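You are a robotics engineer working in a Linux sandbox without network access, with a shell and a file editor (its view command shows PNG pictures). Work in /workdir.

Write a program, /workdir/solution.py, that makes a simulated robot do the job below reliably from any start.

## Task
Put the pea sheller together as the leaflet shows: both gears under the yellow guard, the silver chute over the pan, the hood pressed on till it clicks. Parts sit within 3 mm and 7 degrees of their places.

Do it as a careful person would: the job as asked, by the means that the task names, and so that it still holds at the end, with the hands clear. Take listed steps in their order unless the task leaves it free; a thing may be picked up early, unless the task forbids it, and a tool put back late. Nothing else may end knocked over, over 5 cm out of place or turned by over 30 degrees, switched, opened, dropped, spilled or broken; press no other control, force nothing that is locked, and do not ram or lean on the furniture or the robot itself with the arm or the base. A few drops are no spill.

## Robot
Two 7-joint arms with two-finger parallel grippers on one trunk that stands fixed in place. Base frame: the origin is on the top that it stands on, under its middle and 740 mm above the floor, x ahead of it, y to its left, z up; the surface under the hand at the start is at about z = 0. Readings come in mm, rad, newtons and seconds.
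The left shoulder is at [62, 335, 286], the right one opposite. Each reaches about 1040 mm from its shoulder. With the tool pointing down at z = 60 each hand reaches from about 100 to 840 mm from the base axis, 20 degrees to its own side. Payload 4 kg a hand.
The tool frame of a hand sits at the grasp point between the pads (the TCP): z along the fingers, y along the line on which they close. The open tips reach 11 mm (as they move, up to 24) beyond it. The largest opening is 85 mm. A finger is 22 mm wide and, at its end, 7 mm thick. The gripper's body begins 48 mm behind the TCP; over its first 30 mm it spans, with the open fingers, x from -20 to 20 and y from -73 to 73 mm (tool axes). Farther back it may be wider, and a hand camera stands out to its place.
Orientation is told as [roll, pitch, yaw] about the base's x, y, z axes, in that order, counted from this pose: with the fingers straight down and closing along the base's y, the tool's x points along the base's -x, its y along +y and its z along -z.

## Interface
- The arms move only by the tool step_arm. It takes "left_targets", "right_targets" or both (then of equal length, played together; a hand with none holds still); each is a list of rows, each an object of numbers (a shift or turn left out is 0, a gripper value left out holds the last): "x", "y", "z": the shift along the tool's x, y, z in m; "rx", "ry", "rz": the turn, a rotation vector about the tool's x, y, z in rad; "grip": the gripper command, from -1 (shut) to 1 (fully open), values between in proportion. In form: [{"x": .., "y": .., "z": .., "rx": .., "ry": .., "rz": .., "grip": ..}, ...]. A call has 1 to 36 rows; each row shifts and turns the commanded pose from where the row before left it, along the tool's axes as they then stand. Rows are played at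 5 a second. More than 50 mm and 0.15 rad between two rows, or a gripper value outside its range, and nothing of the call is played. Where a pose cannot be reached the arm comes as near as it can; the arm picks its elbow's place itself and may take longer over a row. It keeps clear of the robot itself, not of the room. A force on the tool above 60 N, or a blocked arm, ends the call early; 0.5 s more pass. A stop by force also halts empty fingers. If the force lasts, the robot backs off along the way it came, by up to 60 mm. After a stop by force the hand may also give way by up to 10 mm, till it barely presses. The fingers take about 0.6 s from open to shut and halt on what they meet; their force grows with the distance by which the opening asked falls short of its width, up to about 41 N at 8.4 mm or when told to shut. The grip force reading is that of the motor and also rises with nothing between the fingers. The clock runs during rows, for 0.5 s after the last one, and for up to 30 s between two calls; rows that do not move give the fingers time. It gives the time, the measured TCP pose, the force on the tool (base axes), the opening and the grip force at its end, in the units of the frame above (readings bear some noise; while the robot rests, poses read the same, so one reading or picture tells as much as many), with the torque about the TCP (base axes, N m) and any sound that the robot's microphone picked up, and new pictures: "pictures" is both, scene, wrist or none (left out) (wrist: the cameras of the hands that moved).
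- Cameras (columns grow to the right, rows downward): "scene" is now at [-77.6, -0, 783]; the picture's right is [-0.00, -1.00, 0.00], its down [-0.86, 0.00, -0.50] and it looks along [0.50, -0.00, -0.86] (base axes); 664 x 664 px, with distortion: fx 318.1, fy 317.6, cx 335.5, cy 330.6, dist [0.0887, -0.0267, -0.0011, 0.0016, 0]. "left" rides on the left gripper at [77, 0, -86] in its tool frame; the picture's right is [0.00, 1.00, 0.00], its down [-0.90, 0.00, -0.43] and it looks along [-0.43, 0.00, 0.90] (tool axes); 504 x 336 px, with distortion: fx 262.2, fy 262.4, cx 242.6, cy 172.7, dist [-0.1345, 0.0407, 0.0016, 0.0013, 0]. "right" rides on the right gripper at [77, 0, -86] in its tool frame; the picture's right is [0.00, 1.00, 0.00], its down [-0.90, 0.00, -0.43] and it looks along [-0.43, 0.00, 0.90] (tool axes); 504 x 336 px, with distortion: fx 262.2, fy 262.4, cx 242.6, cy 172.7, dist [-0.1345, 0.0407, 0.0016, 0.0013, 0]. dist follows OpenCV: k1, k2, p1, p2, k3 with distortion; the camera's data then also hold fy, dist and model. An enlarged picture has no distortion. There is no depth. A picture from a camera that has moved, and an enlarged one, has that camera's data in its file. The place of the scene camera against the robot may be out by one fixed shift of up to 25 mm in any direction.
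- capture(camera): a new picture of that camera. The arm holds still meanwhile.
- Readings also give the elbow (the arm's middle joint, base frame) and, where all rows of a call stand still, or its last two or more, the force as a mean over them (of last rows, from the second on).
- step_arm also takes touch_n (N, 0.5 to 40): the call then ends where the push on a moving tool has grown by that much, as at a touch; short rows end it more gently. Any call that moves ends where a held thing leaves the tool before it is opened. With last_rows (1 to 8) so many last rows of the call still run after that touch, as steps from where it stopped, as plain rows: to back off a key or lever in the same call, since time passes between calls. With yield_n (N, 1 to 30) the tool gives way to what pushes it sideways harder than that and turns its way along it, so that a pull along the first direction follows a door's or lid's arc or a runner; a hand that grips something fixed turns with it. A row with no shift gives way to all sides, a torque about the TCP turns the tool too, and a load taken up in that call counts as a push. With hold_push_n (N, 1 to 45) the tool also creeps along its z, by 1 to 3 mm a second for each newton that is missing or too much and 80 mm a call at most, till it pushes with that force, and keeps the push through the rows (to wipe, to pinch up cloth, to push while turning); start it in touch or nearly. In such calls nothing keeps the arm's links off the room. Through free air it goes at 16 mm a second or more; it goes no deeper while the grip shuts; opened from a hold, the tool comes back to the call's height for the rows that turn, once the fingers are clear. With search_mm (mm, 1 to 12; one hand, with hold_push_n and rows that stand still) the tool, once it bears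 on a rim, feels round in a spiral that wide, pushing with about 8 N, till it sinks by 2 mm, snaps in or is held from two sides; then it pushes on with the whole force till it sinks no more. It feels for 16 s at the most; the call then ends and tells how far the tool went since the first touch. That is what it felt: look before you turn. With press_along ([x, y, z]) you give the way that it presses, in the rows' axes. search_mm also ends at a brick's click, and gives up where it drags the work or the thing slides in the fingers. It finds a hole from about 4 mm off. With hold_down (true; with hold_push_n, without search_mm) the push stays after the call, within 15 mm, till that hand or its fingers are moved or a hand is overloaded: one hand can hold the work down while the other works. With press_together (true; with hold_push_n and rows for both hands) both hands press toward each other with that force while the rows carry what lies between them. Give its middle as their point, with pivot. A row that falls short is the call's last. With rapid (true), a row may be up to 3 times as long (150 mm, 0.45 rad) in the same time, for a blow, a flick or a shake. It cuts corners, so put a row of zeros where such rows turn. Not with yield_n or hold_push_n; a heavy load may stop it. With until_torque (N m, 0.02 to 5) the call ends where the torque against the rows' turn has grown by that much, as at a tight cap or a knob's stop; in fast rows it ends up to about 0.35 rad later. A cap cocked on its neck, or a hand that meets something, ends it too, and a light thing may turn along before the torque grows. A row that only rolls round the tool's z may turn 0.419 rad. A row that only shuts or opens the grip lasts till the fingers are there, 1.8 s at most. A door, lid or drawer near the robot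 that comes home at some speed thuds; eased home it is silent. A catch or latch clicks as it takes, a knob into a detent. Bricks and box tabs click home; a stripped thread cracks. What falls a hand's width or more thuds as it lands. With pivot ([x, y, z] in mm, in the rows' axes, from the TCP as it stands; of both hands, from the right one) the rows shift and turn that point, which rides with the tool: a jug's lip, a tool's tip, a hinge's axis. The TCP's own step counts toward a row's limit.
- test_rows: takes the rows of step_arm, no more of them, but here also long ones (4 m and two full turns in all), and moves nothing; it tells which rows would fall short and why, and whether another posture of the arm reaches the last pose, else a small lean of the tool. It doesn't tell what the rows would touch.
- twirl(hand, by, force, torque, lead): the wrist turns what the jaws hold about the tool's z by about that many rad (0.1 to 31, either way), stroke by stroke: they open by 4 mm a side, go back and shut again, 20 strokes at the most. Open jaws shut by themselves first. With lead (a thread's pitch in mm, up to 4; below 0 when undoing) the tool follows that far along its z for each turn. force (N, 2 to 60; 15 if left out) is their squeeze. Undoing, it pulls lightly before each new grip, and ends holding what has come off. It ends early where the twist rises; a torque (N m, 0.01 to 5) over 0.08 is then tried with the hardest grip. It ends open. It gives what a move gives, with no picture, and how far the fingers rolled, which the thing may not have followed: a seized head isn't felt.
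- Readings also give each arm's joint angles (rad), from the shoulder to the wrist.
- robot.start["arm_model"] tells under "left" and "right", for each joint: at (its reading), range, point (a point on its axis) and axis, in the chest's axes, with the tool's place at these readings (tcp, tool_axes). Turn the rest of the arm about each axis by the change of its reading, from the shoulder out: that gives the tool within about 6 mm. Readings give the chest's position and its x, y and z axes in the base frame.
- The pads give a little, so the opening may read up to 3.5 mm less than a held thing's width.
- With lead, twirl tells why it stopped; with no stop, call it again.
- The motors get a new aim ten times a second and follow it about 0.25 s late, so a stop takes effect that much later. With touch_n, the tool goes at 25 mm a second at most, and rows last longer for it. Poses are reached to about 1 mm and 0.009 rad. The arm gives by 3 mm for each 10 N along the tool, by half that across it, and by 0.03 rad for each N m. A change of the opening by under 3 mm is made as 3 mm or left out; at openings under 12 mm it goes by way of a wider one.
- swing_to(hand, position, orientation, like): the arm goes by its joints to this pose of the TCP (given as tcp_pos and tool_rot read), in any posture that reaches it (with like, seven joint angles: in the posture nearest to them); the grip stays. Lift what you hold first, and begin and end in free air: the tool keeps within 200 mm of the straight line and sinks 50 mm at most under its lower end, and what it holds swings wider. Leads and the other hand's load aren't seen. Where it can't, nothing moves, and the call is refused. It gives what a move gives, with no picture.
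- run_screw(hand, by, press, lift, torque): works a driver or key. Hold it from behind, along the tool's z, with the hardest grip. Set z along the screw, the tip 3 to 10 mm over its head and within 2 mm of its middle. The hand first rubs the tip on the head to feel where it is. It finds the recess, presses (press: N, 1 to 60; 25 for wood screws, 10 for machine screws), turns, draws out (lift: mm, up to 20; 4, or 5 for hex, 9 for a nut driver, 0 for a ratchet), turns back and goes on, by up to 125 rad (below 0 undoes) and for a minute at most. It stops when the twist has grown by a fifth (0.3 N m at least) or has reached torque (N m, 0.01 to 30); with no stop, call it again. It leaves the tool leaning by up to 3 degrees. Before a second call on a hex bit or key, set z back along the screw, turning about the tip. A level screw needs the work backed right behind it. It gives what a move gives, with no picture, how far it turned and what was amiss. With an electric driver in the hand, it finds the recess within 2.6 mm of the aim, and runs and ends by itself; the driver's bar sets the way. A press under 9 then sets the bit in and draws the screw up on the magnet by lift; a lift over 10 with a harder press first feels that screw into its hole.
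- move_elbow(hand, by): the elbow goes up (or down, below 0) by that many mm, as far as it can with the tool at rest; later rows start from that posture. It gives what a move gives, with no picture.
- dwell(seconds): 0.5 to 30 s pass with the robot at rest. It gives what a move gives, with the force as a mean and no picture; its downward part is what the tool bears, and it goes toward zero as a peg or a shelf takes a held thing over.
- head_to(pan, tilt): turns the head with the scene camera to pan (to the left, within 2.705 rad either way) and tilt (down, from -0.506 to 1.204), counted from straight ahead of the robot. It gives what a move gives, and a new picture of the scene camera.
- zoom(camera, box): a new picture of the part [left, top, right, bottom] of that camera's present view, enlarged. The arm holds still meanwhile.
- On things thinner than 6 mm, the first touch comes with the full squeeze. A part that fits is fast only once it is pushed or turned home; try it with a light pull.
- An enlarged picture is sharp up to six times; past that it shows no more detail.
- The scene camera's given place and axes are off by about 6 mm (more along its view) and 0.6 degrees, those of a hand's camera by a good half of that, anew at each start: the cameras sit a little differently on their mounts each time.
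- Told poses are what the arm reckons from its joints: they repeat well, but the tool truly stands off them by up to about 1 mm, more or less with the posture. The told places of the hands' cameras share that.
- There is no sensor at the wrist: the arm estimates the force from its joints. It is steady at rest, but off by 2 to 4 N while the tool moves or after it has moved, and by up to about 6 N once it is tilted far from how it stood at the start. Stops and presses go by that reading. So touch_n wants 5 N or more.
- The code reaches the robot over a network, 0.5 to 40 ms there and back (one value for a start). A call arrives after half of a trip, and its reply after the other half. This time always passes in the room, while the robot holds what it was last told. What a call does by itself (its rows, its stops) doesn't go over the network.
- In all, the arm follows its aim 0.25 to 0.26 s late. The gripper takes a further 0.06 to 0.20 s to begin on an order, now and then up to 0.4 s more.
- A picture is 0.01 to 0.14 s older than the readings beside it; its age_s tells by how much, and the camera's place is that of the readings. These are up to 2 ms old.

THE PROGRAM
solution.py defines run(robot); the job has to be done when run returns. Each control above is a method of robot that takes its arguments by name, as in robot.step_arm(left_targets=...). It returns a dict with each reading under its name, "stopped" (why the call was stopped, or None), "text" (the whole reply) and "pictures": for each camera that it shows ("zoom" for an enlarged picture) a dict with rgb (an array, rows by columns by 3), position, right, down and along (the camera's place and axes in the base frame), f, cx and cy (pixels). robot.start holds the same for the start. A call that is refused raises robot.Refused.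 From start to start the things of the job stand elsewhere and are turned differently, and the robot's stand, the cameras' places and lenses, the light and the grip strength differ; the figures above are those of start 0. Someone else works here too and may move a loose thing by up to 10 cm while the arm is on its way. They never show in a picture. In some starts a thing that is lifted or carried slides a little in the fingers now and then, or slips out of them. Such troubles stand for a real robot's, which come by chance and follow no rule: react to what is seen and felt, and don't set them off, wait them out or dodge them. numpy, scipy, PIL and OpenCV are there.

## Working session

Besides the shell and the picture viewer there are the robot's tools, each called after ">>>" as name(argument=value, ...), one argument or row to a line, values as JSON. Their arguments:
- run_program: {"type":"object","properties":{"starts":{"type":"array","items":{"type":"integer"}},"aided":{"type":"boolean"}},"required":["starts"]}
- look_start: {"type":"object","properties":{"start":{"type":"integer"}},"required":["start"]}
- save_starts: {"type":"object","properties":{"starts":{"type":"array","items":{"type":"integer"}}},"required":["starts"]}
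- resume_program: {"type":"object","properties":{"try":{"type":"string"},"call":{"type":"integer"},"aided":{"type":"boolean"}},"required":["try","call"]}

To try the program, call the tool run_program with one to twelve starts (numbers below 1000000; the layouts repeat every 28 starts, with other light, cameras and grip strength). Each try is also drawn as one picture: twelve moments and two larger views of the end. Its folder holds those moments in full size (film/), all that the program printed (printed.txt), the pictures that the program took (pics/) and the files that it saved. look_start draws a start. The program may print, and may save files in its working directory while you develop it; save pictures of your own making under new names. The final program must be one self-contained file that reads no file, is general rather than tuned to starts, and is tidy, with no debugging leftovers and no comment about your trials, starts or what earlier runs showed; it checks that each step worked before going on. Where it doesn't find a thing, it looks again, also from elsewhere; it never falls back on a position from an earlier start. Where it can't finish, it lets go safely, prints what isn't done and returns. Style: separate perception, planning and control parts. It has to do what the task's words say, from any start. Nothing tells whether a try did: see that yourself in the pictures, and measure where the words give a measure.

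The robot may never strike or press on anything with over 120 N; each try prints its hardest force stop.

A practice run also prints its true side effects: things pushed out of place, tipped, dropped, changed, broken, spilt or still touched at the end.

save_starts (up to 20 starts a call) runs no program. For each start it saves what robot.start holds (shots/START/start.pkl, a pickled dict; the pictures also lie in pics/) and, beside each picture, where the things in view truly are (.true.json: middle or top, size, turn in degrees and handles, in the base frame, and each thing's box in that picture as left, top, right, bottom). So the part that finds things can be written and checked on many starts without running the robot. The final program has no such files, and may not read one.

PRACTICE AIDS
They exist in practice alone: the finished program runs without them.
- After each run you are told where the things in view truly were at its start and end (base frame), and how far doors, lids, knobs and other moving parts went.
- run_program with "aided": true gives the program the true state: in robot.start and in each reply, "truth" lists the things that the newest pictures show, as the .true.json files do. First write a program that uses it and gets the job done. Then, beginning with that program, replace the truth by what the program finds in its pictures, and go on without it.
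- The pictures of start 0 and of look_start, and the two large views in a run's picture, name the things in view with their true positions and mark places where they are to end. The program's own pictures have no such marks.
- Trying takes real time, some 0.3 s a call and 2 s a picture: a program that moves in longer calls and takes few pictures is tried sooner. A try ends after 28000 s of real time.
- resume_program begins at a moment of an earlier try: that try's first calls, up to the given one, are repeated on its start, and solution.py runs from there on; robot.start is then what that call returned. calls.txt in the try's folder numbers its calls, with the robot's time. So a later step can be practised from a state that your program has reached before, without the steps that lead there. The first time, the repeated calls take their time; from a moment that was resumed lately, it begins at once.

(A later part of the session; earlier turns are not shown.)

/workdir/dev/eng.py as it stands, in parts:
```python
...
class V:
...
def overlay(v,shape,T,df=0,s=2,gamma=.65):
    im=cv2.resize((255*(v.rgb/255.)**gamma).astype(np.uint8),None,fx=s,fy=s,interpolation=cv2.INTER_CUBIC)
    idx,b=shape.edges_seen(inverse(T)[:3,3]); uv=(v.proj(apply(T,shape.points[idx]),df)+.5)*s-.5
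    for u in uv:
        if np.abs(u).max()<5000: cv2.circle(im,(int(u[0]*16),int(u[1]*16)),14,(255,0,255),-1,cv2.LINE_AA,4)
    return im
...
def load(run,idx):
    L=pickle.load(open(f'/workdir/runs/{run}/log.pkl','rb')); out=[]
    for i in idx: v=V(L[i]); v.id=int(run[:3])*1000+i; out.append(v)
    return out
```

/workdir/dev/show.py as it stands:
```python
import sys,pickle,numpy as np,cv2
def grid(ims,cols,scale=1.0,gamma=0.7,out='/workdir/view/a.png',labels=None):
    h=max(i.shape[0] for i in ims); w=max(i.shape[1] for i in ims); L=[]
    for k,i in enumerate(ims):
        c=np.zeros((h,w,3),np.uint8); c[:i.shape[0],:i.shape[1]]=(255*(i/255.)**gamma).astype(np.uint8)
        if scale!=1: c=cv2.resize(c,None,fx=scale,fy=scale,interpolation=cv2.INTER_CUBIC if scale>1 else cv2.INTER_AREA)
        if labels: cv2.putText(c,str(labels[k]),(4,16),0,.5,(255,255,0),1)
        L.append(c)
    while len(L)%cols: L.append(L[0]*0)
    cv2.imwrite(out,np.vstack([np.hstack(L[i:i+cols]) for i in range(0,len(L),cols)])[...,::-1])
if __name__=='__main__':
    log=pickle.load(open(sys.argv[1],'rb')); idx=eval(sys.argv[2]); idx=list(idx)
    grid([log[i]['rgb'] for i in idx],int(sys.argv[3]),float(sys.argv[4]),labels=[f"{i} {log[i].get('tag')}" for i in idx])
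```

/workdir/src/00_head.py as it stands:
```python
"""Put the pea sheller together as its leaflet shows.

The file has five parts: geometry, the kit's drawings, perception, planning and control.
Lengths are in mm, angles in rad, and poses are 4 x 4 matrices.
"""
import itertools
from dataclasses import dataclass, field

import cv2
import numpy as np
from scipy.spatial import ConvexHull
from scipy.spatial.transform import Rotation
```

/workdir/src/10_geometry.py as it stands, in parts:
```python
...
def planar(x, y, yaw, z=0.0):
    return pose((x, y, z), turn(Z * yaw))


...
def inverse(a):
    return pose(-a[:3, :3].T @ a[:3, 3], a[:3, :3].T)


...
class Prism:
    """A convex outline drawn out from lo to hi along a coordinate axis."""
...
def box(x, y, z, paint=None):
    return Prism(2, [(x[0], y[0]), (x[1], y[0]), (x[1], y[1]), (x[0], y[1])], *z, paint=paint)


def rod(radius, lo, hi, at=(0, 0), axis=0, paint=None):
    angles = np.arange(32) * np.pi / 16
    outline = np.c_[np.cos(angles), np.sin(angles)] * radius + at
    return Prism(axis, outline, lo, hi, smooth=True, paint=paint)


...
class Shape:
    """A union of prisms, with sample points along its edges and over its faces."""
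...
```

>>> run_program(
  starts=[49,29,32,35,37,40,44,48,51,52,58,66],
  aided=true,
)

```text
start 49: the program ran to its end; ended at 45 s after 53 calls; force stops 0; side effects: none; picture: runs/008_start49/film.png
truly, at the start (base frame, mm): pea pan middle [794.0, 137.0, 17.0], turned 92.0 degrees; bronze bearing middle [315.0, -99.0, 7.0], turned -116.0 degrees; bronze bearing middle [554.0, -262.0, 7.0], turned 69.0 degrees; nylon bearing middle [495.0, -239.0, 13.0], turned -46.0 degrees; nylon bearing middle [453.0, 82.0, 13.0], turned 177.0 degrees; pressure block middle [436.0, 187.0, 10.0], turned 166.0 degrees; pressure block middle [77.0, -53.0, 10.0], turned 158.0 degrees; crank roller middle [765.0, -188.0, 11.0], turned 8.0 degrees; plain roller middle [579.0, 76.0, 13.0], turned 151.0 degrees; feed chute middle [171.0, -171.0, 23.0], turned 125.0 degrees; hull chute middle [338.0, -202.0, 18.0], turned 167.0 degrees; gear guard middle [291.0, 15.0, 38.0], turned 78.0 degrees; roller hood middle [973.0, 58.0, 16.0], turned -56.0 degrees
truly, at the end (base frame, mm): pea pan middle [794.0, 137.0, 17.0], turned 92.0 degrees; bronze bearing middle [315.0, -99.0, 7.0], turned -116.0 degrees; bronze bearing middle [554.0, -262.0, 7.0], turned 69.0 degrees; nylon bearing middle [495.0, -239.0, 13.0], turned -46.0 degrees; nylon bearing middle [453.0, 82.0, 13.0], turned 177.0 degrees; pressure block middle [436.0, 187.0, 10.0], turned 166.0 degrees; pressure block middle [77.0, -53.0, 10.0], turned 158.0 degrees; crank roller middle [765.0, -188.0, 11.0], turned 8.0 degrees; plain roller middle [579.0, 76.0, 13.0], turned 151.0 degrees; feed chute middle [171.0, -171.0, 23.0], turned 125.0 degrees; hull chute middle [338.0, -202.0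, 18.0], turned 167.0 degrees; gear guard middle [291.0, 15.0, 38.0], turned 78.0 degrees; roller hood middle [973.0, 58.0, 16.0], turned -56.0 degrees
errors [-0.4  0.   0.4] [0.  0.2 0.5]
no view (0, 0, 150) -25
no view (0, 0, 450) -25
ready [ 1.4  -0.3   1.12  1.98  0.27  1.31  2.78]
no view (620, 280, 130) -75

start 29: the program ran to its end; ended at 5 s after 8 calls; force stops 0; side effects: none; picture: runs/008_start29/film.png
truly, at the start (base frame, mm): pea pan middle [307.0, 151.0, 17.0], turned -75.0 degrees; bronze bearing middle [342.0, -256.0, 7.0], turned -114.0 degrees; bronze bearing middle [132.0, -28.0, 7.0], turned -97.0 degrees; nylon bearing middle [228.0, -53.0, 13.0], turned -55.0 degrees; nylon bearing middle [525.0, -154.0, 13.0], turned 42.0 degrees; pressure block middle [139.0, -80.0, 10.0], turned -132.0 degrees; pressure block middle [284.0, -212.0, 10.0], turned -53.0 degrees; crank roller middle [675.0, -226.0, 11.0], turned 9.0 degrees; plain roller middle [543.0, -40.0, 13.0], turned -113.0 degrees; feed chute middle [62.0, -175.0, 23.0], turned -11.0 degrees; hull chute middle [28.0, 128.0, 18.0], turned 117.0 degrees; gear guard middle [196.0, 30.0, 38.0], turned 116.0 degrees; roller hood middle [851.0, -21.0, 16.0], turned 87.0 degrees; leaflet middle [621.0, 311.0, 133.0], turned 4.0 degrees; roller rest middle [640.0, -10.0, 14.0], turned 0.0 degrees
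truly, at the end (base frame, mm): pea pan middle [307.0, 151.0, 17.0], turned -75.0 degrees; bronze bearing middle [342.0, -256.0, 7.0], turned -114.0 degrees; bronze bearing middle [132.0, -28.0, 7.0], turned -97.0 degrees; nylon bearing middle [228.0, -53.0, 13.0], turned -55.0 degrees; nylon bearing middle [525.0, -154.0, 13.0], turned 42.0 degrees; pressure block middle [139.0, -80.0, 10.0], turned -132.0 degrees; pressure block middle [284.0, -212.0, 10.0], turned -53.0 degrees; crank roller middle [675.0, -226.0, 11.0], turned 9.0 degrees; plain roller middle [543.0, -40.0, 13.0], turned -113.0 degrees; feed chute middle [62.0, -175.0, 23.0], turned -11.0 degrees; hull chute middle [28.0, 128.0, 18.0], turned 117.0 degrees; gear guard middle [196.0, 30.0, 38.0], turned 116.0 degrees; roller hood middle [851.0, -21.0, 16.0], turned 87.0 degrees

start 32: the program ran to its end; ended at 6 s after 8 calls; force stops 0; side effects: none; picture: runs/008_start32/film.png
truly, at the start (base frame, mm): pea pan middle [419.0, -225.0, 17.0], turned 165.0 degrees; bronze bearing middle [501.0, 61.0, 7.0], turned -74.0 degrees; bronze bearing middle [326.0, -145.0, 7.0], turned 91.0 degrees; nylon bearing middle [215.0, -16.0, 13.0], turned -54.0 degrees; nylon bearing middle [228.0, -198.0, 13.0], turned -17.0 degrees; pressure block middle [288.0, 121.0, 10.0], turned 58.0 degrees; pressure block middle [240.0, 182.0, 10.0], turned 104.0 degrees; crank roller middle [863.0, -196.0, 11.0], turned 19.0 degrees; plain roller middle [676.0, -235.0, 13.0], turned -152.0 degrees; feed chute middle [16.0, -110.0, 23.0], turned -20.0 degrees; hull chute middle [381.0, 174.0, 18.0], turned -48.0 degrees; gear guard middle [611.0, 117.0, 38.0], turned 51.0 degrees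; roller hood middle [860.0, 71.0, 16.0], turned -176.0 degrees
truly, at the end (base frame, mm): pea pan middle [419.0, -225.0, 17.0], turned 165.0 degrees; bronze bearing middle [501.0, 61.0, 7.0], turned -74.0 degrees; bronze bearing middle [326.0, -145.0, 7.0], turned 91.0 degrees; nylon bearing middle [215.0, -16.0, 13.0], turned -54.0 degrees; nylon bearing middle [228.0, -198.0, 13.0], turned -17.0 degrees; pressure block middle [288.0, 121.0, 10.0], turned 58.0 degrees; pressure block middle [240.0, 182.0, 10.0], turned 104.0 degrees; crank roller middle [863.0, -196.0, 11.0], turned 19.0 degrees; plain roller middle [676.0, -235.0, 13.0], turned -152.0 degrees; feed chute middle [16.0, -110.0, 23.0], turned -20.0 degrees; hull chute middle [381.0, 174.0, 18.0], turned -48.0 degrees; gear guard middle [611.0, 117.0, 38.0], turned 51.0 degrees; roller hood middle [860.0, 71.0, 16.0], turned -176.0 degrees

start 35: the program ran to its end; ended at 6 s after 8 calls; force stops 0; side effects: none; picture: runs/008_start35/film.png
truly, at the start (base frame, mm): pea pan middle [459.0, -239.0, 17.0], turned 3.0 degrees; bronze bearing middle [353.0, 21.0, 7.0], turned 75.0 degrees; bronze bearing middle [237.0, 30.0, 7.0], turned 88.0 degrees; nylon bearing middle [285.0, 247.0, 13.0], turned -132.0 degrees; nylon bearing middle [456.0, -52.0, 13.0], turned 139.0 degrees; pressure block middle [319.0, 169.0, 10.0], turned 77.0 degrees; pressure block middle [388.0, 164.0, 10.0], turned -54.0 degrees; crank roller middle [216.0, -404.0, 11.0], turned -81.0 degrees; plain roller middle [383.0, -395.0, 18.0], turned -173.0 degrees; feed chute middle [106.0, 210.0, 23.0], turned -54.0 degrees; hull chute middle [388.0, 240.0, 18.0], turned -174.0 degrees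; gear guard middle [522.0, 92.0, 38.0], turned 10.0 degrees; roller hood middle [466.0, -504.0, 16.0], turned -84.0 degrees; roller rest middle [324.0, -381.0, 14.0], turned -86.0 degrees; leaflet middle [652.0, -398.0, 133.0], turned -84.0 degrees
truly, at the end (base frame, mm): pea pan middle [459.0, -239.0, 17.0], turned 3.0 degrees; bronze bearing middle [353.0, 21.0, 7.0], turned 75.0 degrees; bronze bearing middle [237.0, 30.0, 7.0], turned 88.0 degrees; nylon bearing middle [285.0, 247.0, 13.0], turned -132.0 degrees; nylon bearing middle [456.0, -52.0, 13.0], turned 139.0 degrees; pressure block middle [319.0, 169.0, 10.0], turned 77.0 degrees; pressure block middle [388.0, 164.0, 10.0], turned -54.0 degrees; crank roller middle [216.0, -404.0, 11.0], turned -81.0 degrees; plain roller middle [383.0, -395.0, 18.0], turned -173.0 degrees; feed chute middle [106.0, 210.0, 23.0], turned -54.0 degrees; hull chute middle [388.0, 240.0, 18.0], turned -174.0 degrees; gear guard middle [522.0, 92.0, 38.0], turned 10.0 degrees; roller hood middle [466.0, -504.0, 16.0], turned -84.0 degrees; roller rest middle [324.0, -381.0, 14.0], turned -86.0 degrees

start 37: the program ran to its end; ended at 7 s after 8 calls; force stops 0; side effects: none; picture: runs/008_start37/film.png
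truly, at the start (base frame, mm): pea pan middle [741.0, 96.0, 17.0], turned -28.0 degrees; bronze bearing middle [453.0, 159.0, 7.0], turned 157.0 degrees; bronze bearing middle [285.0, -84.0, 7.0], turned -90.0 degrees; nylon bearing middle [307.0, 184.0, 13.0], turned 15.0 degrees; nylon bearing middle [341.0, 32.0, 13.0], turned 7.0 degrees; pressure block middle [141.0, 132.0, 10.0], turned 62.0 degrees; pressure block middle [324.0, -19.0, 10.0], turned -131.0 degrees; crank roller middle [772.0, -251.0, 11.0], turned -27.0 degrees; plain roller middle [642.0, -25.0, 13.0], turned -95.0 degrees; feed chute middle [200.0, -112.0, 23.0], turned 105.0 degrees; hull chute middle [179.0, 33.0, 18.0], turned -98.0 degrees; gear guard middle [379.0, -176.0, 38.0], turned -59.0 degrees; roller hood middle [893.0, -41.0, 16.0], turned -55.0 degrees
truly, at the end (base frame, mm): pea pan middle [741.0, 96.0, 17.0], turned -28.0 degrees; bronze bearing middle [453.0, 159.0, 7.0], turned 157.0 degrees; bronze bearing middle [285.0, -84.0, 7.0], turned -90.0 degrees; nylon bearing middle [307.0, 184.0, 13.0], turned 15.0 degrees; nylon bearing middle [341.0, 32.0, 13.0], turned 7.0 degrees; pressure block middle [141.0, 132.0, 10.0], turned 62.0 degrees; pressure block middle [324.0, -19.0, 10.0], turned -131.0 degrees; crank roller middle [772.0, -251.0, 11.0], turned -27.0 degrees; plain roller middle [642.0, -25.0, 13.0], turned -95.0 degrees; feed chute middle [200.0, -112.0, 23.0], turned 105.0 degrees; hull chute middle [179.0, 33.0, 18.0], turned -98.0 degrees; gear guard middle [379.0, -176.0, 38.0], turned -59.0 degrees; roller hood middle [893.0, -41.0, 16.0], turned -55.0 degrees

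start 40: the program ran to its end; ended at 7 s after 8 calls; force stops 0; side effects: none; picture: runs/008_start40/film.png
truly, at the start (base frame, mm): pea pan middle [584.0, -292.0, 17.0], turned 24.0 degrees; bronze bearing middle [569.0, -207.0, 7.0], turned -171.0 degrees; bronze bearing middle [406.0, 167.0, 7.0], turned -62.0 degrees; nylon bearing middle [310.0, 170.0, 13.0], turned 88.0 degrees; nylon bearing middle [185.0, 45.0, 13.0], turned -87.0 degrees; pressure block middle [200.0, -224.0, 10.0], turned 102.0 degrees; pressure block middle [534.0, 145.0, 10.0], turned -12.0 degrees; crank roller middle [836.0, -207.0, 11.0], turned 20.0 degrees; plain roller middle [958.0, 14.0, 13.0], turned 108.0 degrees; feed chute middle [56.0, -142.0, 23.0], turned 42.0 degrees; hull chute middle [394.0, -244.0, 18.0], turned 143.0 degrees; gear guard middle [523.0, 83.0, 38.0], turned 5.0 degrees; roller hood middle [710.0, 129.0, 16.0], turned -28.0 degrees
truly, at the end (base frame, mm): pea pan middle [584.0, -292.0, 17.0], turned 24.0 degrees; bronze bearing middle [569.0, -207.0, 7.0], turned -171.0 degrees; bronze bearing middle [406.0, 167.0, 7.0], turned -62.0 degrees; nylon bearing middle [310.0, 170.0, 13.0], turned 88.0 degrees; nylon bearing middle [185.0, 45.0, 13.0], turned -87.0 degrees; pressure block middle [200.0, -224.0, 10.0], turned 102.0 degrees; pressure block middle [534.0, 145.0, 10.0], turned -12.0 degrees; crank roller middle [836.0, -207.0, 11.0], turned 20.0 degrees; plain roller middle [958.0, 14.0, 13.0], turned 108.0 degrees; feed chute middle [56.0, -142.0, 23.0], turned 42.0 degrees; hull chute middle [394.0, -244.0, 18.0], turned 143.0 degrees; gear guard middle [523.0, 83.0, 38.0], turned 5.0 degrees; roller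 hood middle [710.0, 129.0, 16.0], turned -28.0 degrees

start 44: the program ran to its end; ended at 8 s after 8 calls; force stops 0; side effects: none; picture: runs/008_start44/film.png
truly, at the start (base frame, mm): pea pan middle [674.0, -106.0, 17.0], turned 4.0 degrees; bronze bearing middle [260.0, -67.0, 7.0], turned 83.0 degrees; bronze bearing middle [454.0, -250.0, 7.0], turned 176.0 degrees; nylon bearing middle [365.0, 86.0, 13.0], turned -94.0 degrees; nylon bearing middle [116.0, 1.0, 13.0], turned 178.0 degrees; pressure block middle [588.0, 127.0, 10.0], turned 133.0 degrees; pressure block middle [174.0, 144.0, 10.0], turned -100.0 degrees; crank roller middle [866.0, -182.0, 11.0], turned -10.0 degrees; plain roller middle [899.0, 8.0, 13.0], turned -48.0 degrees; feed chute middle [106.0, -150.0, 23.0], turned 43.0 degrees; hull chute middle [279.0, -244.0, 18.0], turned 172.0 degrees; gear guard middle [255.0, 9.0, 38.0], turned 170.0 degrees; roller hood middle [686.0, 95.0, 16.0], turned -166.0 degrees
truly, at the end (base frame, mm): pea pan middle [674.0, -106.0, 17.0], turned 4.0 degrees; bronze bearing middle [260.0, -67.0, 7.0], turned 83.0 degrees; bronze bearing middle [454.0, -250.0, 7.0], turned 176.0 degrees; nylon bearing middle [365.0, 86.0, 13.0], turned -94.0 degrees; nylon bearing middle [116.0, 1.0, 13.0], turned 178.0 degrees; pressure block middle [588.0, 127.0, 10.0], turned 133.0 degrees; pressure block middle [174.0, 144.0, 10.0], turned -100.0 degrees; crank roller middle [866.0, -182.0, 11.0], turned -10.0 degrees; plain roller middle [899.0, 8.0, 13.0], turned -48.0 degrees; feed chute middle [106.0, -150.0, 23.0], turned 43.0 degrees; hull chute middle [279.0, -244.0, 18.0], turned 172.0 degrees; gear guard middle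 [255.0, 9.0, 38.0], turned 170.0 degrees; roller hood middle [686.0, 95.0, 16.0], turned -166.0 degrees

start 48: the program ran to its end; ended at 7 s after 8 calls; force stops 0; side effects: none; picture: runs/008_start48/film.png
truly, at the start (base frame, mm): pea pan middle [457.0, -77.0, 17.0], turned -113.0 degrees; bronze bearing middle [27.0, 206.0, 7.0], turned 60.0 degrees; bronze bearing middle [254.0, 109.0, 7.0], turned 123.0 degrees; nylon bearing middle [106.0, -209.0, 13.0], turned -35.0 degrees; nylon bearing middle [135.0, 164.0, 13.0], turned -47.0 degrees; pressure block middle [276.0, 334.0, 10.0], turned 101.0 degrees; pressure block middle [109.0, 35.0, 10.0], turned -83.0 degrees; crank roller middle [178.0, -404.0, 11.0], turned -94.0 degrees; plain roller middle [71.0, -118.0, 13.0], turned 38.0 degrees; feed chute middle [299.0, 218.0, 23.0], turned -22.0 degrees; hull chute middle [453.0, 60.0, 18.0], turned -129.0 degrees; gear guard middle [489.0, 196.0, 38.0], turned -39.0 degrees; roller hood middle [386.0, -349.0, 16.0], turned 125.0 degrees; leaflet middle [568.0, -384.0, 133.0], turned -87.0 degrees; roller rest middle [290.0, -340.0, 14.0], turned -90.0 degrees
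truly, at the end (base frame, mm): pea pan middle [457.0, -77.0, 17.0], turned -113.0 degrees; bronze bearing middle [27.0, 206.0, 7.0], turned 60.0 degrees; bronze bearing middle [254.0, 109.0, 7.0], turned 123.0 degrees; nylon bearing middle [106.0, -209.0, 13.0], turned -35.0 degrees; nylon bearing middle [135.0, 164.0, 13.0], turned -47.0 degrees; pressure block middle [276.0, 334.0, 10.0], turned 101.0 degrees; pressure block middle [109.0, 35.0, 10.0], turned -83.0 degrees; crank roller middle [178.0, -404.0, 11.0], turned -94.0 degrees; plain roller middle [71.0, -118.0, 13.0], turned 38.0 degrees; feed chute middle [299.0, 218.0, 23.0], turned -22.0 degrees; hull chute middle [453.0, 60.0, 18.0], turned -129.0 degrees; gear guard middle [489.0, 196.0, 38.0], turned -39.0 degrees; roller hood middle [386.0, -349.0, 16.0], turned 125.0 degrees; leaflet middle [568.0, -384.0, 133.0], turned -87.0 degrees; roller rest middle [290.0, -340.0, 14.0], turned -90.0 degrees

start 51: the program ran to its end; ended at 6 s after 8 calls; force stops 0; side effects: none; picture: runs/008_start51/film.png
truly, at the start (base frame, mm): pea pan middle [629.0, -207.0, 17.0], turned -86.0 degrees; bronze bearing middle [276.0, -50.0, 7.0], turned -144.0 degrees; bronze bearing middle [260.0, 80.0, 7.0], turned -143.0 degrees; nylon bearing middle [174.0, -91.0, 13.0], turned 78.0 degrees; nylon bearing middle [445.0, 216.0, 13.0], turned 151.0 degrees; pressure block middle [411.0, -216.0, 10.0], turned 139.0 degrees; pressure block middle [368.0, 195.0, 10.0], turned 47.0 degrees; crank roller middle [840.0, -152.0, 11.0], turned -3.0 degrees; plain roller middle [498.0, 138.0, 13.0], turned -161.0 degrees; feed chute middle [314.0, -251.0, 23.0], turned -148.0 degrees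; hull chute middle [119.0, 10.0, 18.0], turned -72.0 degrees; gear guard middle [129.0, -247.0, 38.0], turned -87.0 degrees; roller hood middle [847.0, 86.0, 16.0], turned -165.0 degrees
truly, at the end (base frame, mm): pea pan middle [629.0, -207.0, 17.0], turned -86.0 degrees; bronze bearing middle [276.0, -50.0, 7.0], turned -144.0 degrees; bronze bearing middle [260.0, 80.0, 7.0], turned -143.0 degrees; nylon bearing middle [174.0, -91.0, 13.0], turned 78.0 degrees; nylon bearing middle [445.0, 216.0, 13.0], turned 151.0 degrees; pressure block middle [411.0, -216.0, 10.0], turned 139.0 degrees; pressure block middle [368.0, 195.0, 10.0], turned 47.0 degrees; crank roller middle [840.0, -152.0, 11.0], turned -3.0 degrees; plain roller middle [498.0, 138.0, 13.0], turned -161.0 degrees; feed chute middle [314.0, -251.0, 23.0], turned -148.0 degrees; hull chute middle [119.0, 10.0, 18.0], turned -72.0 degrees; gear guard middle [129.0, -247.0, 38.0], turned -87.0 degrees; roller hood middle [847.0, 86.0, 16.0], turned -165.0 degrees

start 52: the program ran to its end; ended at 7 s after 8 calls; force stops 0; side effects: none; picture: runs/008_start52/film.png
truly, at the start (base frame, mm): pea pan middle [895.0, -21.0, 17.0], turned 174.0 degrees; bronze bearing middle [564.0, -220.0, 7.0], turned -113.0 degrees; bronze bearing middle [236.0, -141.0, 7.0], turned 131.0 degrees; nylon bearing middle [165.0, -229.0, 13.0], turned -83.0 degrees; nylon bearing middle [293.0, -7.0, 13.0], turned -159.0 degrees; pressure block middle [441.0, 162.0, 10.0], turned 163.0 degrees; pressure block middle [532.0, 103.0, 10.0], turned 46.0 degrees; crank roller middle [871.0, -134.0, 11.0], turned 5.0 degrees; plain roller middle [919.0, 97.0, 13.0], turned 37.0 degrees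; feed chute middle [269.0, 81.0, 23.0], turned -8.0 degrees; hull chute middle [378.0, -343.0, 18.0], turned -166.0 degrees; gear guard middle [137.0, 50.0, 38.0], turned -166.0 degrees; roller hood middle [667.0, 89.0, 16.0], turned 149.0 degrees
truly, at the end (base frame, mm): pea pan middle [895.0, -21.0, 17.0], turned 174.0 degrees; bronze bearing middle [564.0, -220.0, 7.0], turned -113.0 degrees; bronze bearing middle [236.0, -141.0, 7.0], turned 131.0 degrees; nylon bearing middle [165.0, -229.0, 13.0], turned -83.0 degrees; nylon bearing middle [293.0, -7.0, 13.0], turned -159.0 degrees; pressure block middle [441.0, 162.0, 10.0], turned 163.0 degrees; pressure block middle [532.0, 103.0, 10.0], turned 46.0 degrees; crank roller middle [871.0, -134.0, 11.0], turned 5.0 degrees; plain roller middle [919.0, 97.0, 13.0], turned 37.0 degrees; feed chute middle [269.0, 81.0, 23.0], turned -8.0 degrees; hull chute middle [378.0, -343.0, 18.0], turned -166.0 degrees; gear guard middle [137.0, 50.0, 38.0], turned -166.0 degrees; roller hood middle [667.0, 89.0, 16.0], turned 149.0 degrees

start 58: the program ran to its end; ended at 9 s after 8 calls; force stops 0; side effects: none; picture: runs/008_start58/film.png
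truly, at the start (base frame, mm): pea pan middle [666.0, 82.0, 17.0], turned -43.0 degrees; bronze bearing middle [350.0, -207.0, 7.0], turned 143.0 degrees; bronze bearing middle [236.0, 149.0, 7.0], turned -89.0 degrees; nylon bearing middle [443.0, -194.0, 13.0], turned -50.0 degrees; nylon bearing middle [323.0, -278.0, 13.0], turned -57.0 degrees; pressure block middle [571.0, 128.0, 10.0], turned 40.0 degrees; pressure block middle [461.0, 135.0, 10.0], turned 82.0 degrees; crank roller middle [791.0, -118.0, 11.0], turned 0.0 degrees; plain roller middle [741.0, -213.0, 13.0], turned 173.0 degrees; feed chute middle [151.0, -24.0, 23.0], turned -97.0 degrees; hull chute middle [355.0, 154.0, 18.0], turned -106.0 degrees; gear guard middle [24.0, 102.0, 38.0], turned -172.0 degrees; roller hood middle [832.0, 9.0, 16.0], turned -57.0 degrees; leaflet middle [712.0, 303.0, 133.0], turned 5.0 degrees; roller rest middle [690.0, -10.0, 14.0], turned 0.0 degrees
truly, at the end (base frame, mm): pea pan middle [666.0, 82.0, 17.0], turned -43.0 degrees; bronze bearing middle [350.0, -207.0, 7.0], turned 143.0 degrees; bronze bearing middle [236.0, 149.0, 7.0], turned -89.0 degrees; nylon bearing middle [443.0, -194.0, 13.0], turned -50.0 degrees; nylon bearing middle [323.0, -278.0, 13.0], turned -57.0 degrees; pressure block middle [571.0, 128.0, 10.0], turned 40.0 degrees; pressure block middle [461.0, 135.0, 10.0], turned 82.0 degrees; crank roller middle [791.0, -118.0, 11.0], turned 0.0 degrees; plain roller middle [741.0, -213.0, 13.0], turned 173.0 degrees; feed chute middle [151.0, -24.0, 23.0], turned -97.0 degrees; hull chute middle [355.0, 154.0, 18.0], turned -106.0 degrees; gear guard middle [24.0, 102.0, 38.0], turned -172.0 degrees; roller hood middle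 [832.0, 9.0, 16.0], turned -57.0 degrees

start 66: the program ran to its end; ended at 5 s after 8 calls; force stops 0; side effects: none; picture: runs/008_start66/film.png
truly, at the start (base frame, mm): pea pan middle [551.0, -242.0, 17.0], turned -46.0 degrees; bronze bearing middle [325.0, 68.0, 7.0], turned 128.0 degrees; bronze bearing middle [126.0, 84.0, 7.0], turned -106.0 degrees; nylon bearing middle [198.0, 100.0, 13.0], turned 22.0 degrees; nylon bearing middle [30.0, -228.0, 13.0], turned -113.0 degrees; pressure block middle [293.0, 4.0, 10.0], turned 111.0 degrees; pressure block middle [123.0, -175.0, 10.0], turned -1.0 degrees; crank roller middle [755.0, -193.0, 11.0], turned -9.0 degrees; plain roller middle [634.0, 67.0, 13.0], turned 149.0 degrees; feed chute middle [369.0, -235.0, 23.0], turned -91.0 degrees; hull chute middle [182.0, -44.0, 18.0], turned 2.0 degrees; gear guard middle [490.0, 128.0, 38.0], turned -57.0 degrees; roller hood middle [998.0, -75.0, 16.0], turned -70.0 degrees
truly, at the end (base frame, mm): pea pan middle [551.0, -242.0, 17.0], turned -46.0 degrees; bronze bearing middle [325.0, 68.0, 7.0], turned 128.0 degrees; bronze bearing middle [126.0, 84.0, 7.0], turned -106.0 degrees; nylon bearing middle [198.0, 100.0, 13.0], turned 22.0 degrees; nylon bearing middle [30.0, -228.0, 13.0], turned -113.0 degrees; pressure block middle [293.0, 4.0, 10.0], turned 111.0 degrees; pressure block middle [123.0, -175.0, 10.0], turned -1.0 degrees; crank roller middle [755.0, -193.0, 11.0], turned -9.0 degrees; plain roller middle [634.0, 67.0, 13.0], turned 149.0 degrees; feed chute middle [369.0, -235.0, 23.0], turned -91.0 degrees; hull chute middle [182.0, -44.0, 18.0], turned 2.0 degrees; gear guard middle [490.0,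 128.0, 38.0], turned -57.0 degrees; roller hood middle [998.0, -75.0, 16.0], turned -70.0 degrees
```

```bash
cd /workdir && python -c "
import sys; sys.path.insert(0,'dev')
import pickle; from show import grid
d=pickle.load(open('runs/008_start49/log.pkl','rb'))
grid([p['rgb'] for p in d['log']],3,1.0,gamma=.7,labels=list(range(9)))
for p in d['probes']: print(p[0],p[1],p[2],p[3][:230].replace('\n',' '))
print(d['probe_keys'].keys()); print(d['start']['head pan, tilt'],d['pics'][0]['position'])
"
```

```text
0 140 0 every row is in reach
0 120 0 every row is in reach
0 100 0 right hand would fall short: row 3 (row 3: the arm would meet the robot's body; short by 37.0 mm and 0.0 rad; no clear posture reaches the last pose from here; it does with the tool turned by [-0.192, 0.192, 0.0] rad about the bas
0 80 0 right hand would fall short: row 2, 3 (row 2: the arm would meet the robot's body; short by 8.0 mm and 0.0 rad; no clear posture reaches the last pose from here; it does with the tool turned by [0.0, 0.262, 0.0] rad about the base
0 100 -53 every row is in reach
0 77 -53 every row is in reach
0 50 -70 right hand would fall short: row 3 (row 3: the arm would meet the robot's body; short by 31.0 mm and 0.0 rad; no clear posture reaches the last pose from here)
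0 30 -100 right hand would fall short: row 3 (row 3: the arm would meet the robot's body; short by 25.0 mm and 0.0 rad; no clear posture reaches the last pose from here)
0 0 -100 right hand would fall short: row 3 (row 3: the arm would meet the robot's body; short by 30.0 mm and 0.0 rad; no clear posture reaches the last pose from here)
0 0 -130 right hand would fall short: row 3 (row 3: joint 4 at its end (1 is at the shoulder); short by 62.0 mm and 0.0 rad; no clear posture reaches the last pose from here; it does with the tool turned by [-0.192, 0.192, 0.0] rad about t
-90 140 0 every row is in reach
-90 120 0 every row is in reach
-90 100 0 right hand would fall short: row 5 (row 5: the arm would meet the robot's body; short by 32.0 mm and 0.0 rad; no clear posture reaches the last pose from here)
-90 80 0 right hand would fall short: row 5 (row 5: the arm would meet the robot's body; short by 89.0 mm and 0.0 rad; no clear posture reaches the last pose from here)
-90 100 -53 every row is in reach
-90 77 -53 right hand would fall short: row 5 (row 5: the arm would meet the robot's body; short by 31.0 mm and 0.0 rad; no clear posture reaches the last pose from here)
-90 50 -70 every row is in reach
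-90 30 -100 every row is in reach
-90 0 -100 right hand would fall short: row 5 (row 5: the arm would meet the robot's body; short by 89.0 mm and 0.0 rad; no clear posture reaches the last pose from here; it does with the tool turned by [0.0, 0.524, 0.0] rad about the base a
-90 0 -130 right hand would fall short: row 5 (row 5: joint 4 at its end (1 is at the shoulder); short by 55.0 mm and 0.0 rad; no clear posture reaches the last pose from here; it does with the tool turned by [0.0, -0.262, 0.0] rad about the
-180 140 0 every row is in reach
-180 120 0 every row is in reach
-180 100 0 every row is in reach
-180 80 0 every row is in reach
-180 100 -53 every row is in reach
-180 77 -53 every row is in reach
-180 50 -70 right hand would fall short: row 8 (row 8: the arm would meet the robot's body; short by 31.0 mm and 0.0 rad; no clear posture reaches the last pose from here)
-180 30 -100 right hand would fall short: row 8 (row 8: the arm would meet the robot's body; short by 25.0 mm and 0.0 rad; no clear posture reaches the last pose from here)
-180 0 -100 right hand would fall short: row 8 (row 8: the arm would meet the robot's body; short by 30.0 mm and 0.0 rad; no clear posture reaches the last pose from here)
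-180 0 -130 right hand would fall short: row 8 (row 8: joint 4 at its end (1 is at the shoulder); short by 53.0 mm and 0.0 rad; no clear posture reaches the last pose from here; it does with the tool turned by [0.0, -0.262, 0.0] rad about the
dict_keys(['stopped', 'text', 'right hand would fall short', 'truth'])
[-0.005, 1.012] [-7.480e+01 -5.000e-01  7.855e+02]
```

View /workdir/view/a.png

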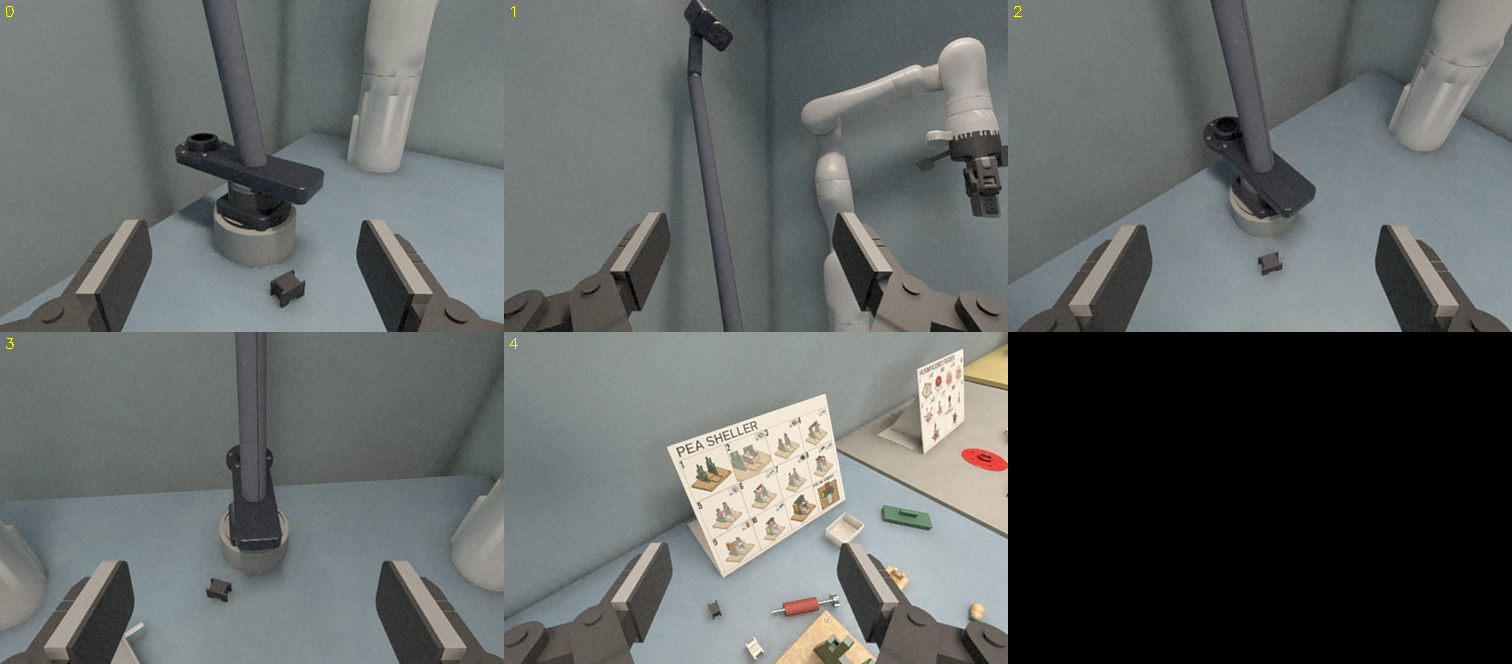

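```bash
cd /workdir && cat > dev/fit_misc.py <<'E'
from eng import *
d=pickle.load(open('runs/008_start49/log.pkl','rb')); vs=[V(p) for p in d['log']]
post=Shape([rod(52,0,45,axis=2),box((-36,36),(-30,30),(45,92)),box((-90,84),(-26,26),(92,112)),Prism(1,[(-16,112),(20,112),(-92,740),(-128,740)],-18,18)],3)
ov=[overlay(v,post,inverse(v.told),s=1) for v in vs[:4]]
d=pickle.load(open('runs/008_start48/log.pkl','rb'))
def leaf(P): 
    g=type('g',(),P); return [Prism(0,[(-96.5,0),(g.ty,265),(g.ty+2,265),(-94.5,0)],-210,210),Prism(0,[(-94.5,0),(g.my,g.mz),(96.5,0)],-g.w,g.w)]
for S in(48,29):
    d=pickle.load(open(f'runs/008_start{S}/log.pkl','rb')); t=[t for t in d['truth'] if t['name']=='leaflet'][0]; print(t); print([t for t in d['truth'] if t['name']=='roller rest'][0])
    p=d['pics'][0]; v=V(p); im=overlay(v,Shape(leaf(dict(ty=0,my=-30,mz=180,w=200)),6),inverse(v.told)@planar(*t['centre'][:2],np.radians(t['yaw'])),s=2)
    ov.append(im[250:582,700:1204] if S==48 else im[330:662,280:784])
grid(ov,3,gamma=1)
E
python dev/fit_misc.py
```

```text
{'name': 'leaflet', 'centre': [568.0, -384.0, 133.0], 'size': [420.0, 193.0, 265.0], 'yaw': -87.0, 'tilt': 0, 'foot_top_z': [0.0, 265.0]}
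{'name': 'roller rest', 'centre': [290.0, -340.0, 14.0], 'size': [120.0, 48.0, 27.0], 'yaw': -90.0, 'tilt': 0, 'foot_top_z': [0.0, 27.0]}
{'name': 'leaflet', 'centre': [621.0, 311.0, 133.0], 'size': [420.0, 193.0, 265.0], 'yaw': 4.0, 'tilt': 0, 'foot_top_z': [0.0, 265.0]}
{'name': 'roller rest', 'centre': [640.0, -10.0, 14.0], 'size': [120.0, 48.0, 27.0], 'yaw': 0.0, 'tilt': 0, 'foot_top_z': [0.0, 27.0]}
```

View /workdir/view/a.png

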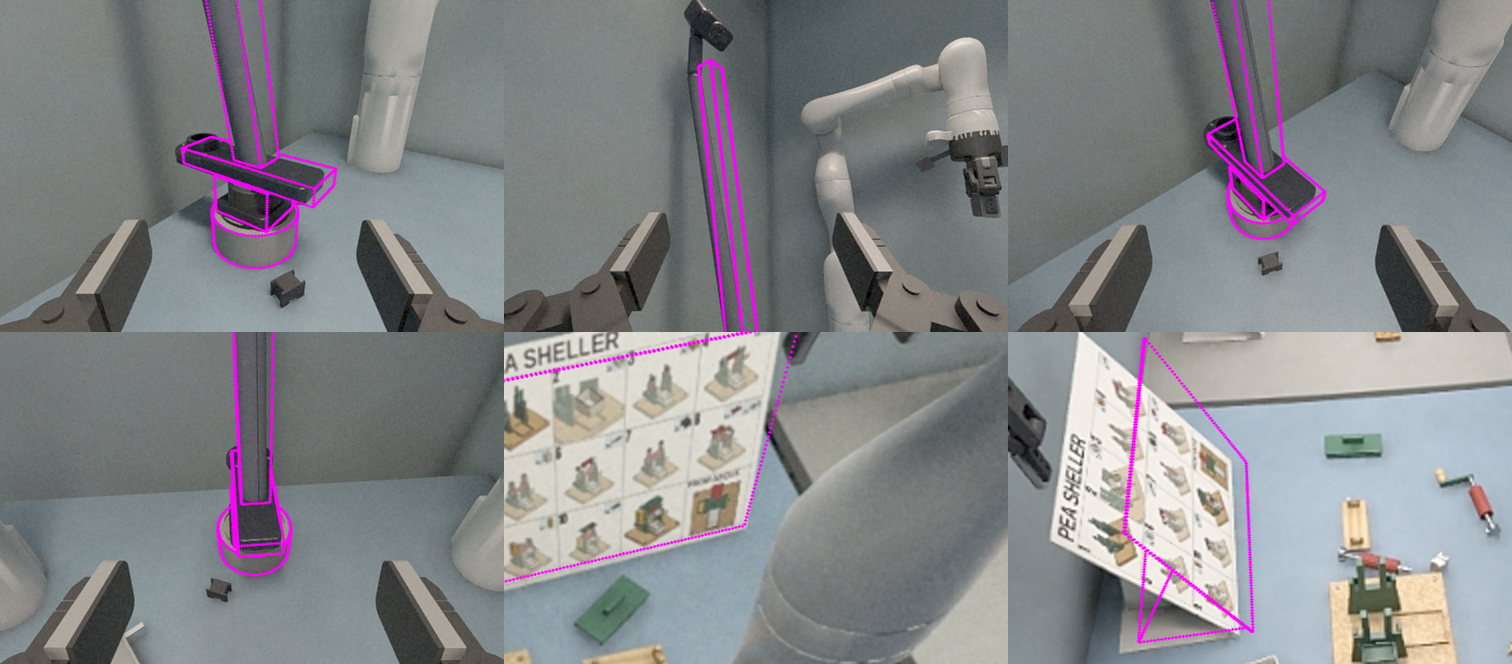

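```bash
cd /workdir && python -c "
import pickle
P=pickle.load(open('dev/frameP3.pkl','rb')); print({k:round(float(v),2) for k,v in P.items() if not (k[0]=='v' and k[1].isdigit()) and not k.startswith('left')})
P=pickle.load(open('dev/partsP.pkl','rb')); print({k:round(float(v),2) for k,v in P.items() if k[1]=='_' and k[0] in 'gpor'})
import sys; sys.path.insert(0,'dev'); from show import grid
L=pickle.load(open('runs/005_start7/log.pkl','rb'))
grid([L[i]['rgb'] for i in (42,43,44,46,47,48,50,51,37)],3,1.0,labels=[42,43,44,46,47,48,50,51,37])
"
```

```text
{'bx': 113.86, 'by0': -124.12, 'by1': 73.66, 'bz': 17.12, 'cb': 45.99, 'ct': 36.96, 'cz': 85.51, 'x0': 40.2, 'x1': 51.94, 'p0': 11.14, 'p1': 21.9, 'pz': 146.71, 'pc': 13.49, 'pzc': 142.6, 'w0': 29.09, 'wz': 105.63, 'wc': 30.98, 'wzc': 102.66, 'ez0': 79.38, 'e1': 55.87, 'ez': 101.55, 'ec': 52.54, 'ezc': 99.98, 'r0': 29.32, 'r1': 33.34, 'ry0': -114.61, 'ry1': -112.6, 'ry2': -23.9, 'ry3': -20.32, 'rz': 24.04, 'sx': -88.78, 'sy': 26.94, 'sz0': 63.67, 'sz1': 72.15, 'sz2': 79.96, 'sx0': -87.51, 'sx1': -83.98, 'sx2': -59.32, 'sx3': -56.56, 'sy0': 21.39, 'sy1': 24.49, 'fx': 319.57, 'fy': -140.25, 'fyaw': -1.57, 'ey': 35.9, 'rt': 3.75, 'rc': 1.12, 'rh': 1.15, 'st': 2.95, 'sc': 1.23, 'sh': 1.53}
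{'g_x': 11.84, 'g_y': 20.83, 'g_H': 74.7, 'g_t': 2.72, 'p_x': 28.5, 'p_y': 43.62, 'p_H': 33.86, 'p_t': 1.64, 'p_fl': 1.57, 'o_x': 58.17, 'o_y': 25.84, 'o_z0': 10.64, 'o_z1': 15.94, 'o_fx': 19.95, 'o_fy': 5.05, 'o_H': 30.67, 'o_s0': 22.5, 'o_s1': 26.05, 'o_c': 1.5, 'o_cz': 3.0, 'o_sx': 57.33, 'o_t0': 36.0, 'o_t1': 39.5, 'o_tz': 3.0, 'o_tc': 1.5, 'o_tcz': 3.0, 'o_ty0': 14.0, 'o_ty1': 21.0, 'r_R': 13.02, 'r_L': 34.06, 'r_gr': 12.18, 'r_g0': -76.3, 'r_g1': -66.88, 'r_r': 3.98, 'r_e': 59.23, 'r_a0': 67.53, 'r_a1': 72.24, 'r_ay': 6.03, 'r_az0': -60.05, 'r_az1': 6.47, 'r_hr': 9.27, 'r_h0': 80.44, 'r_h1': 100.1, 'r_hz': -53.36}
```

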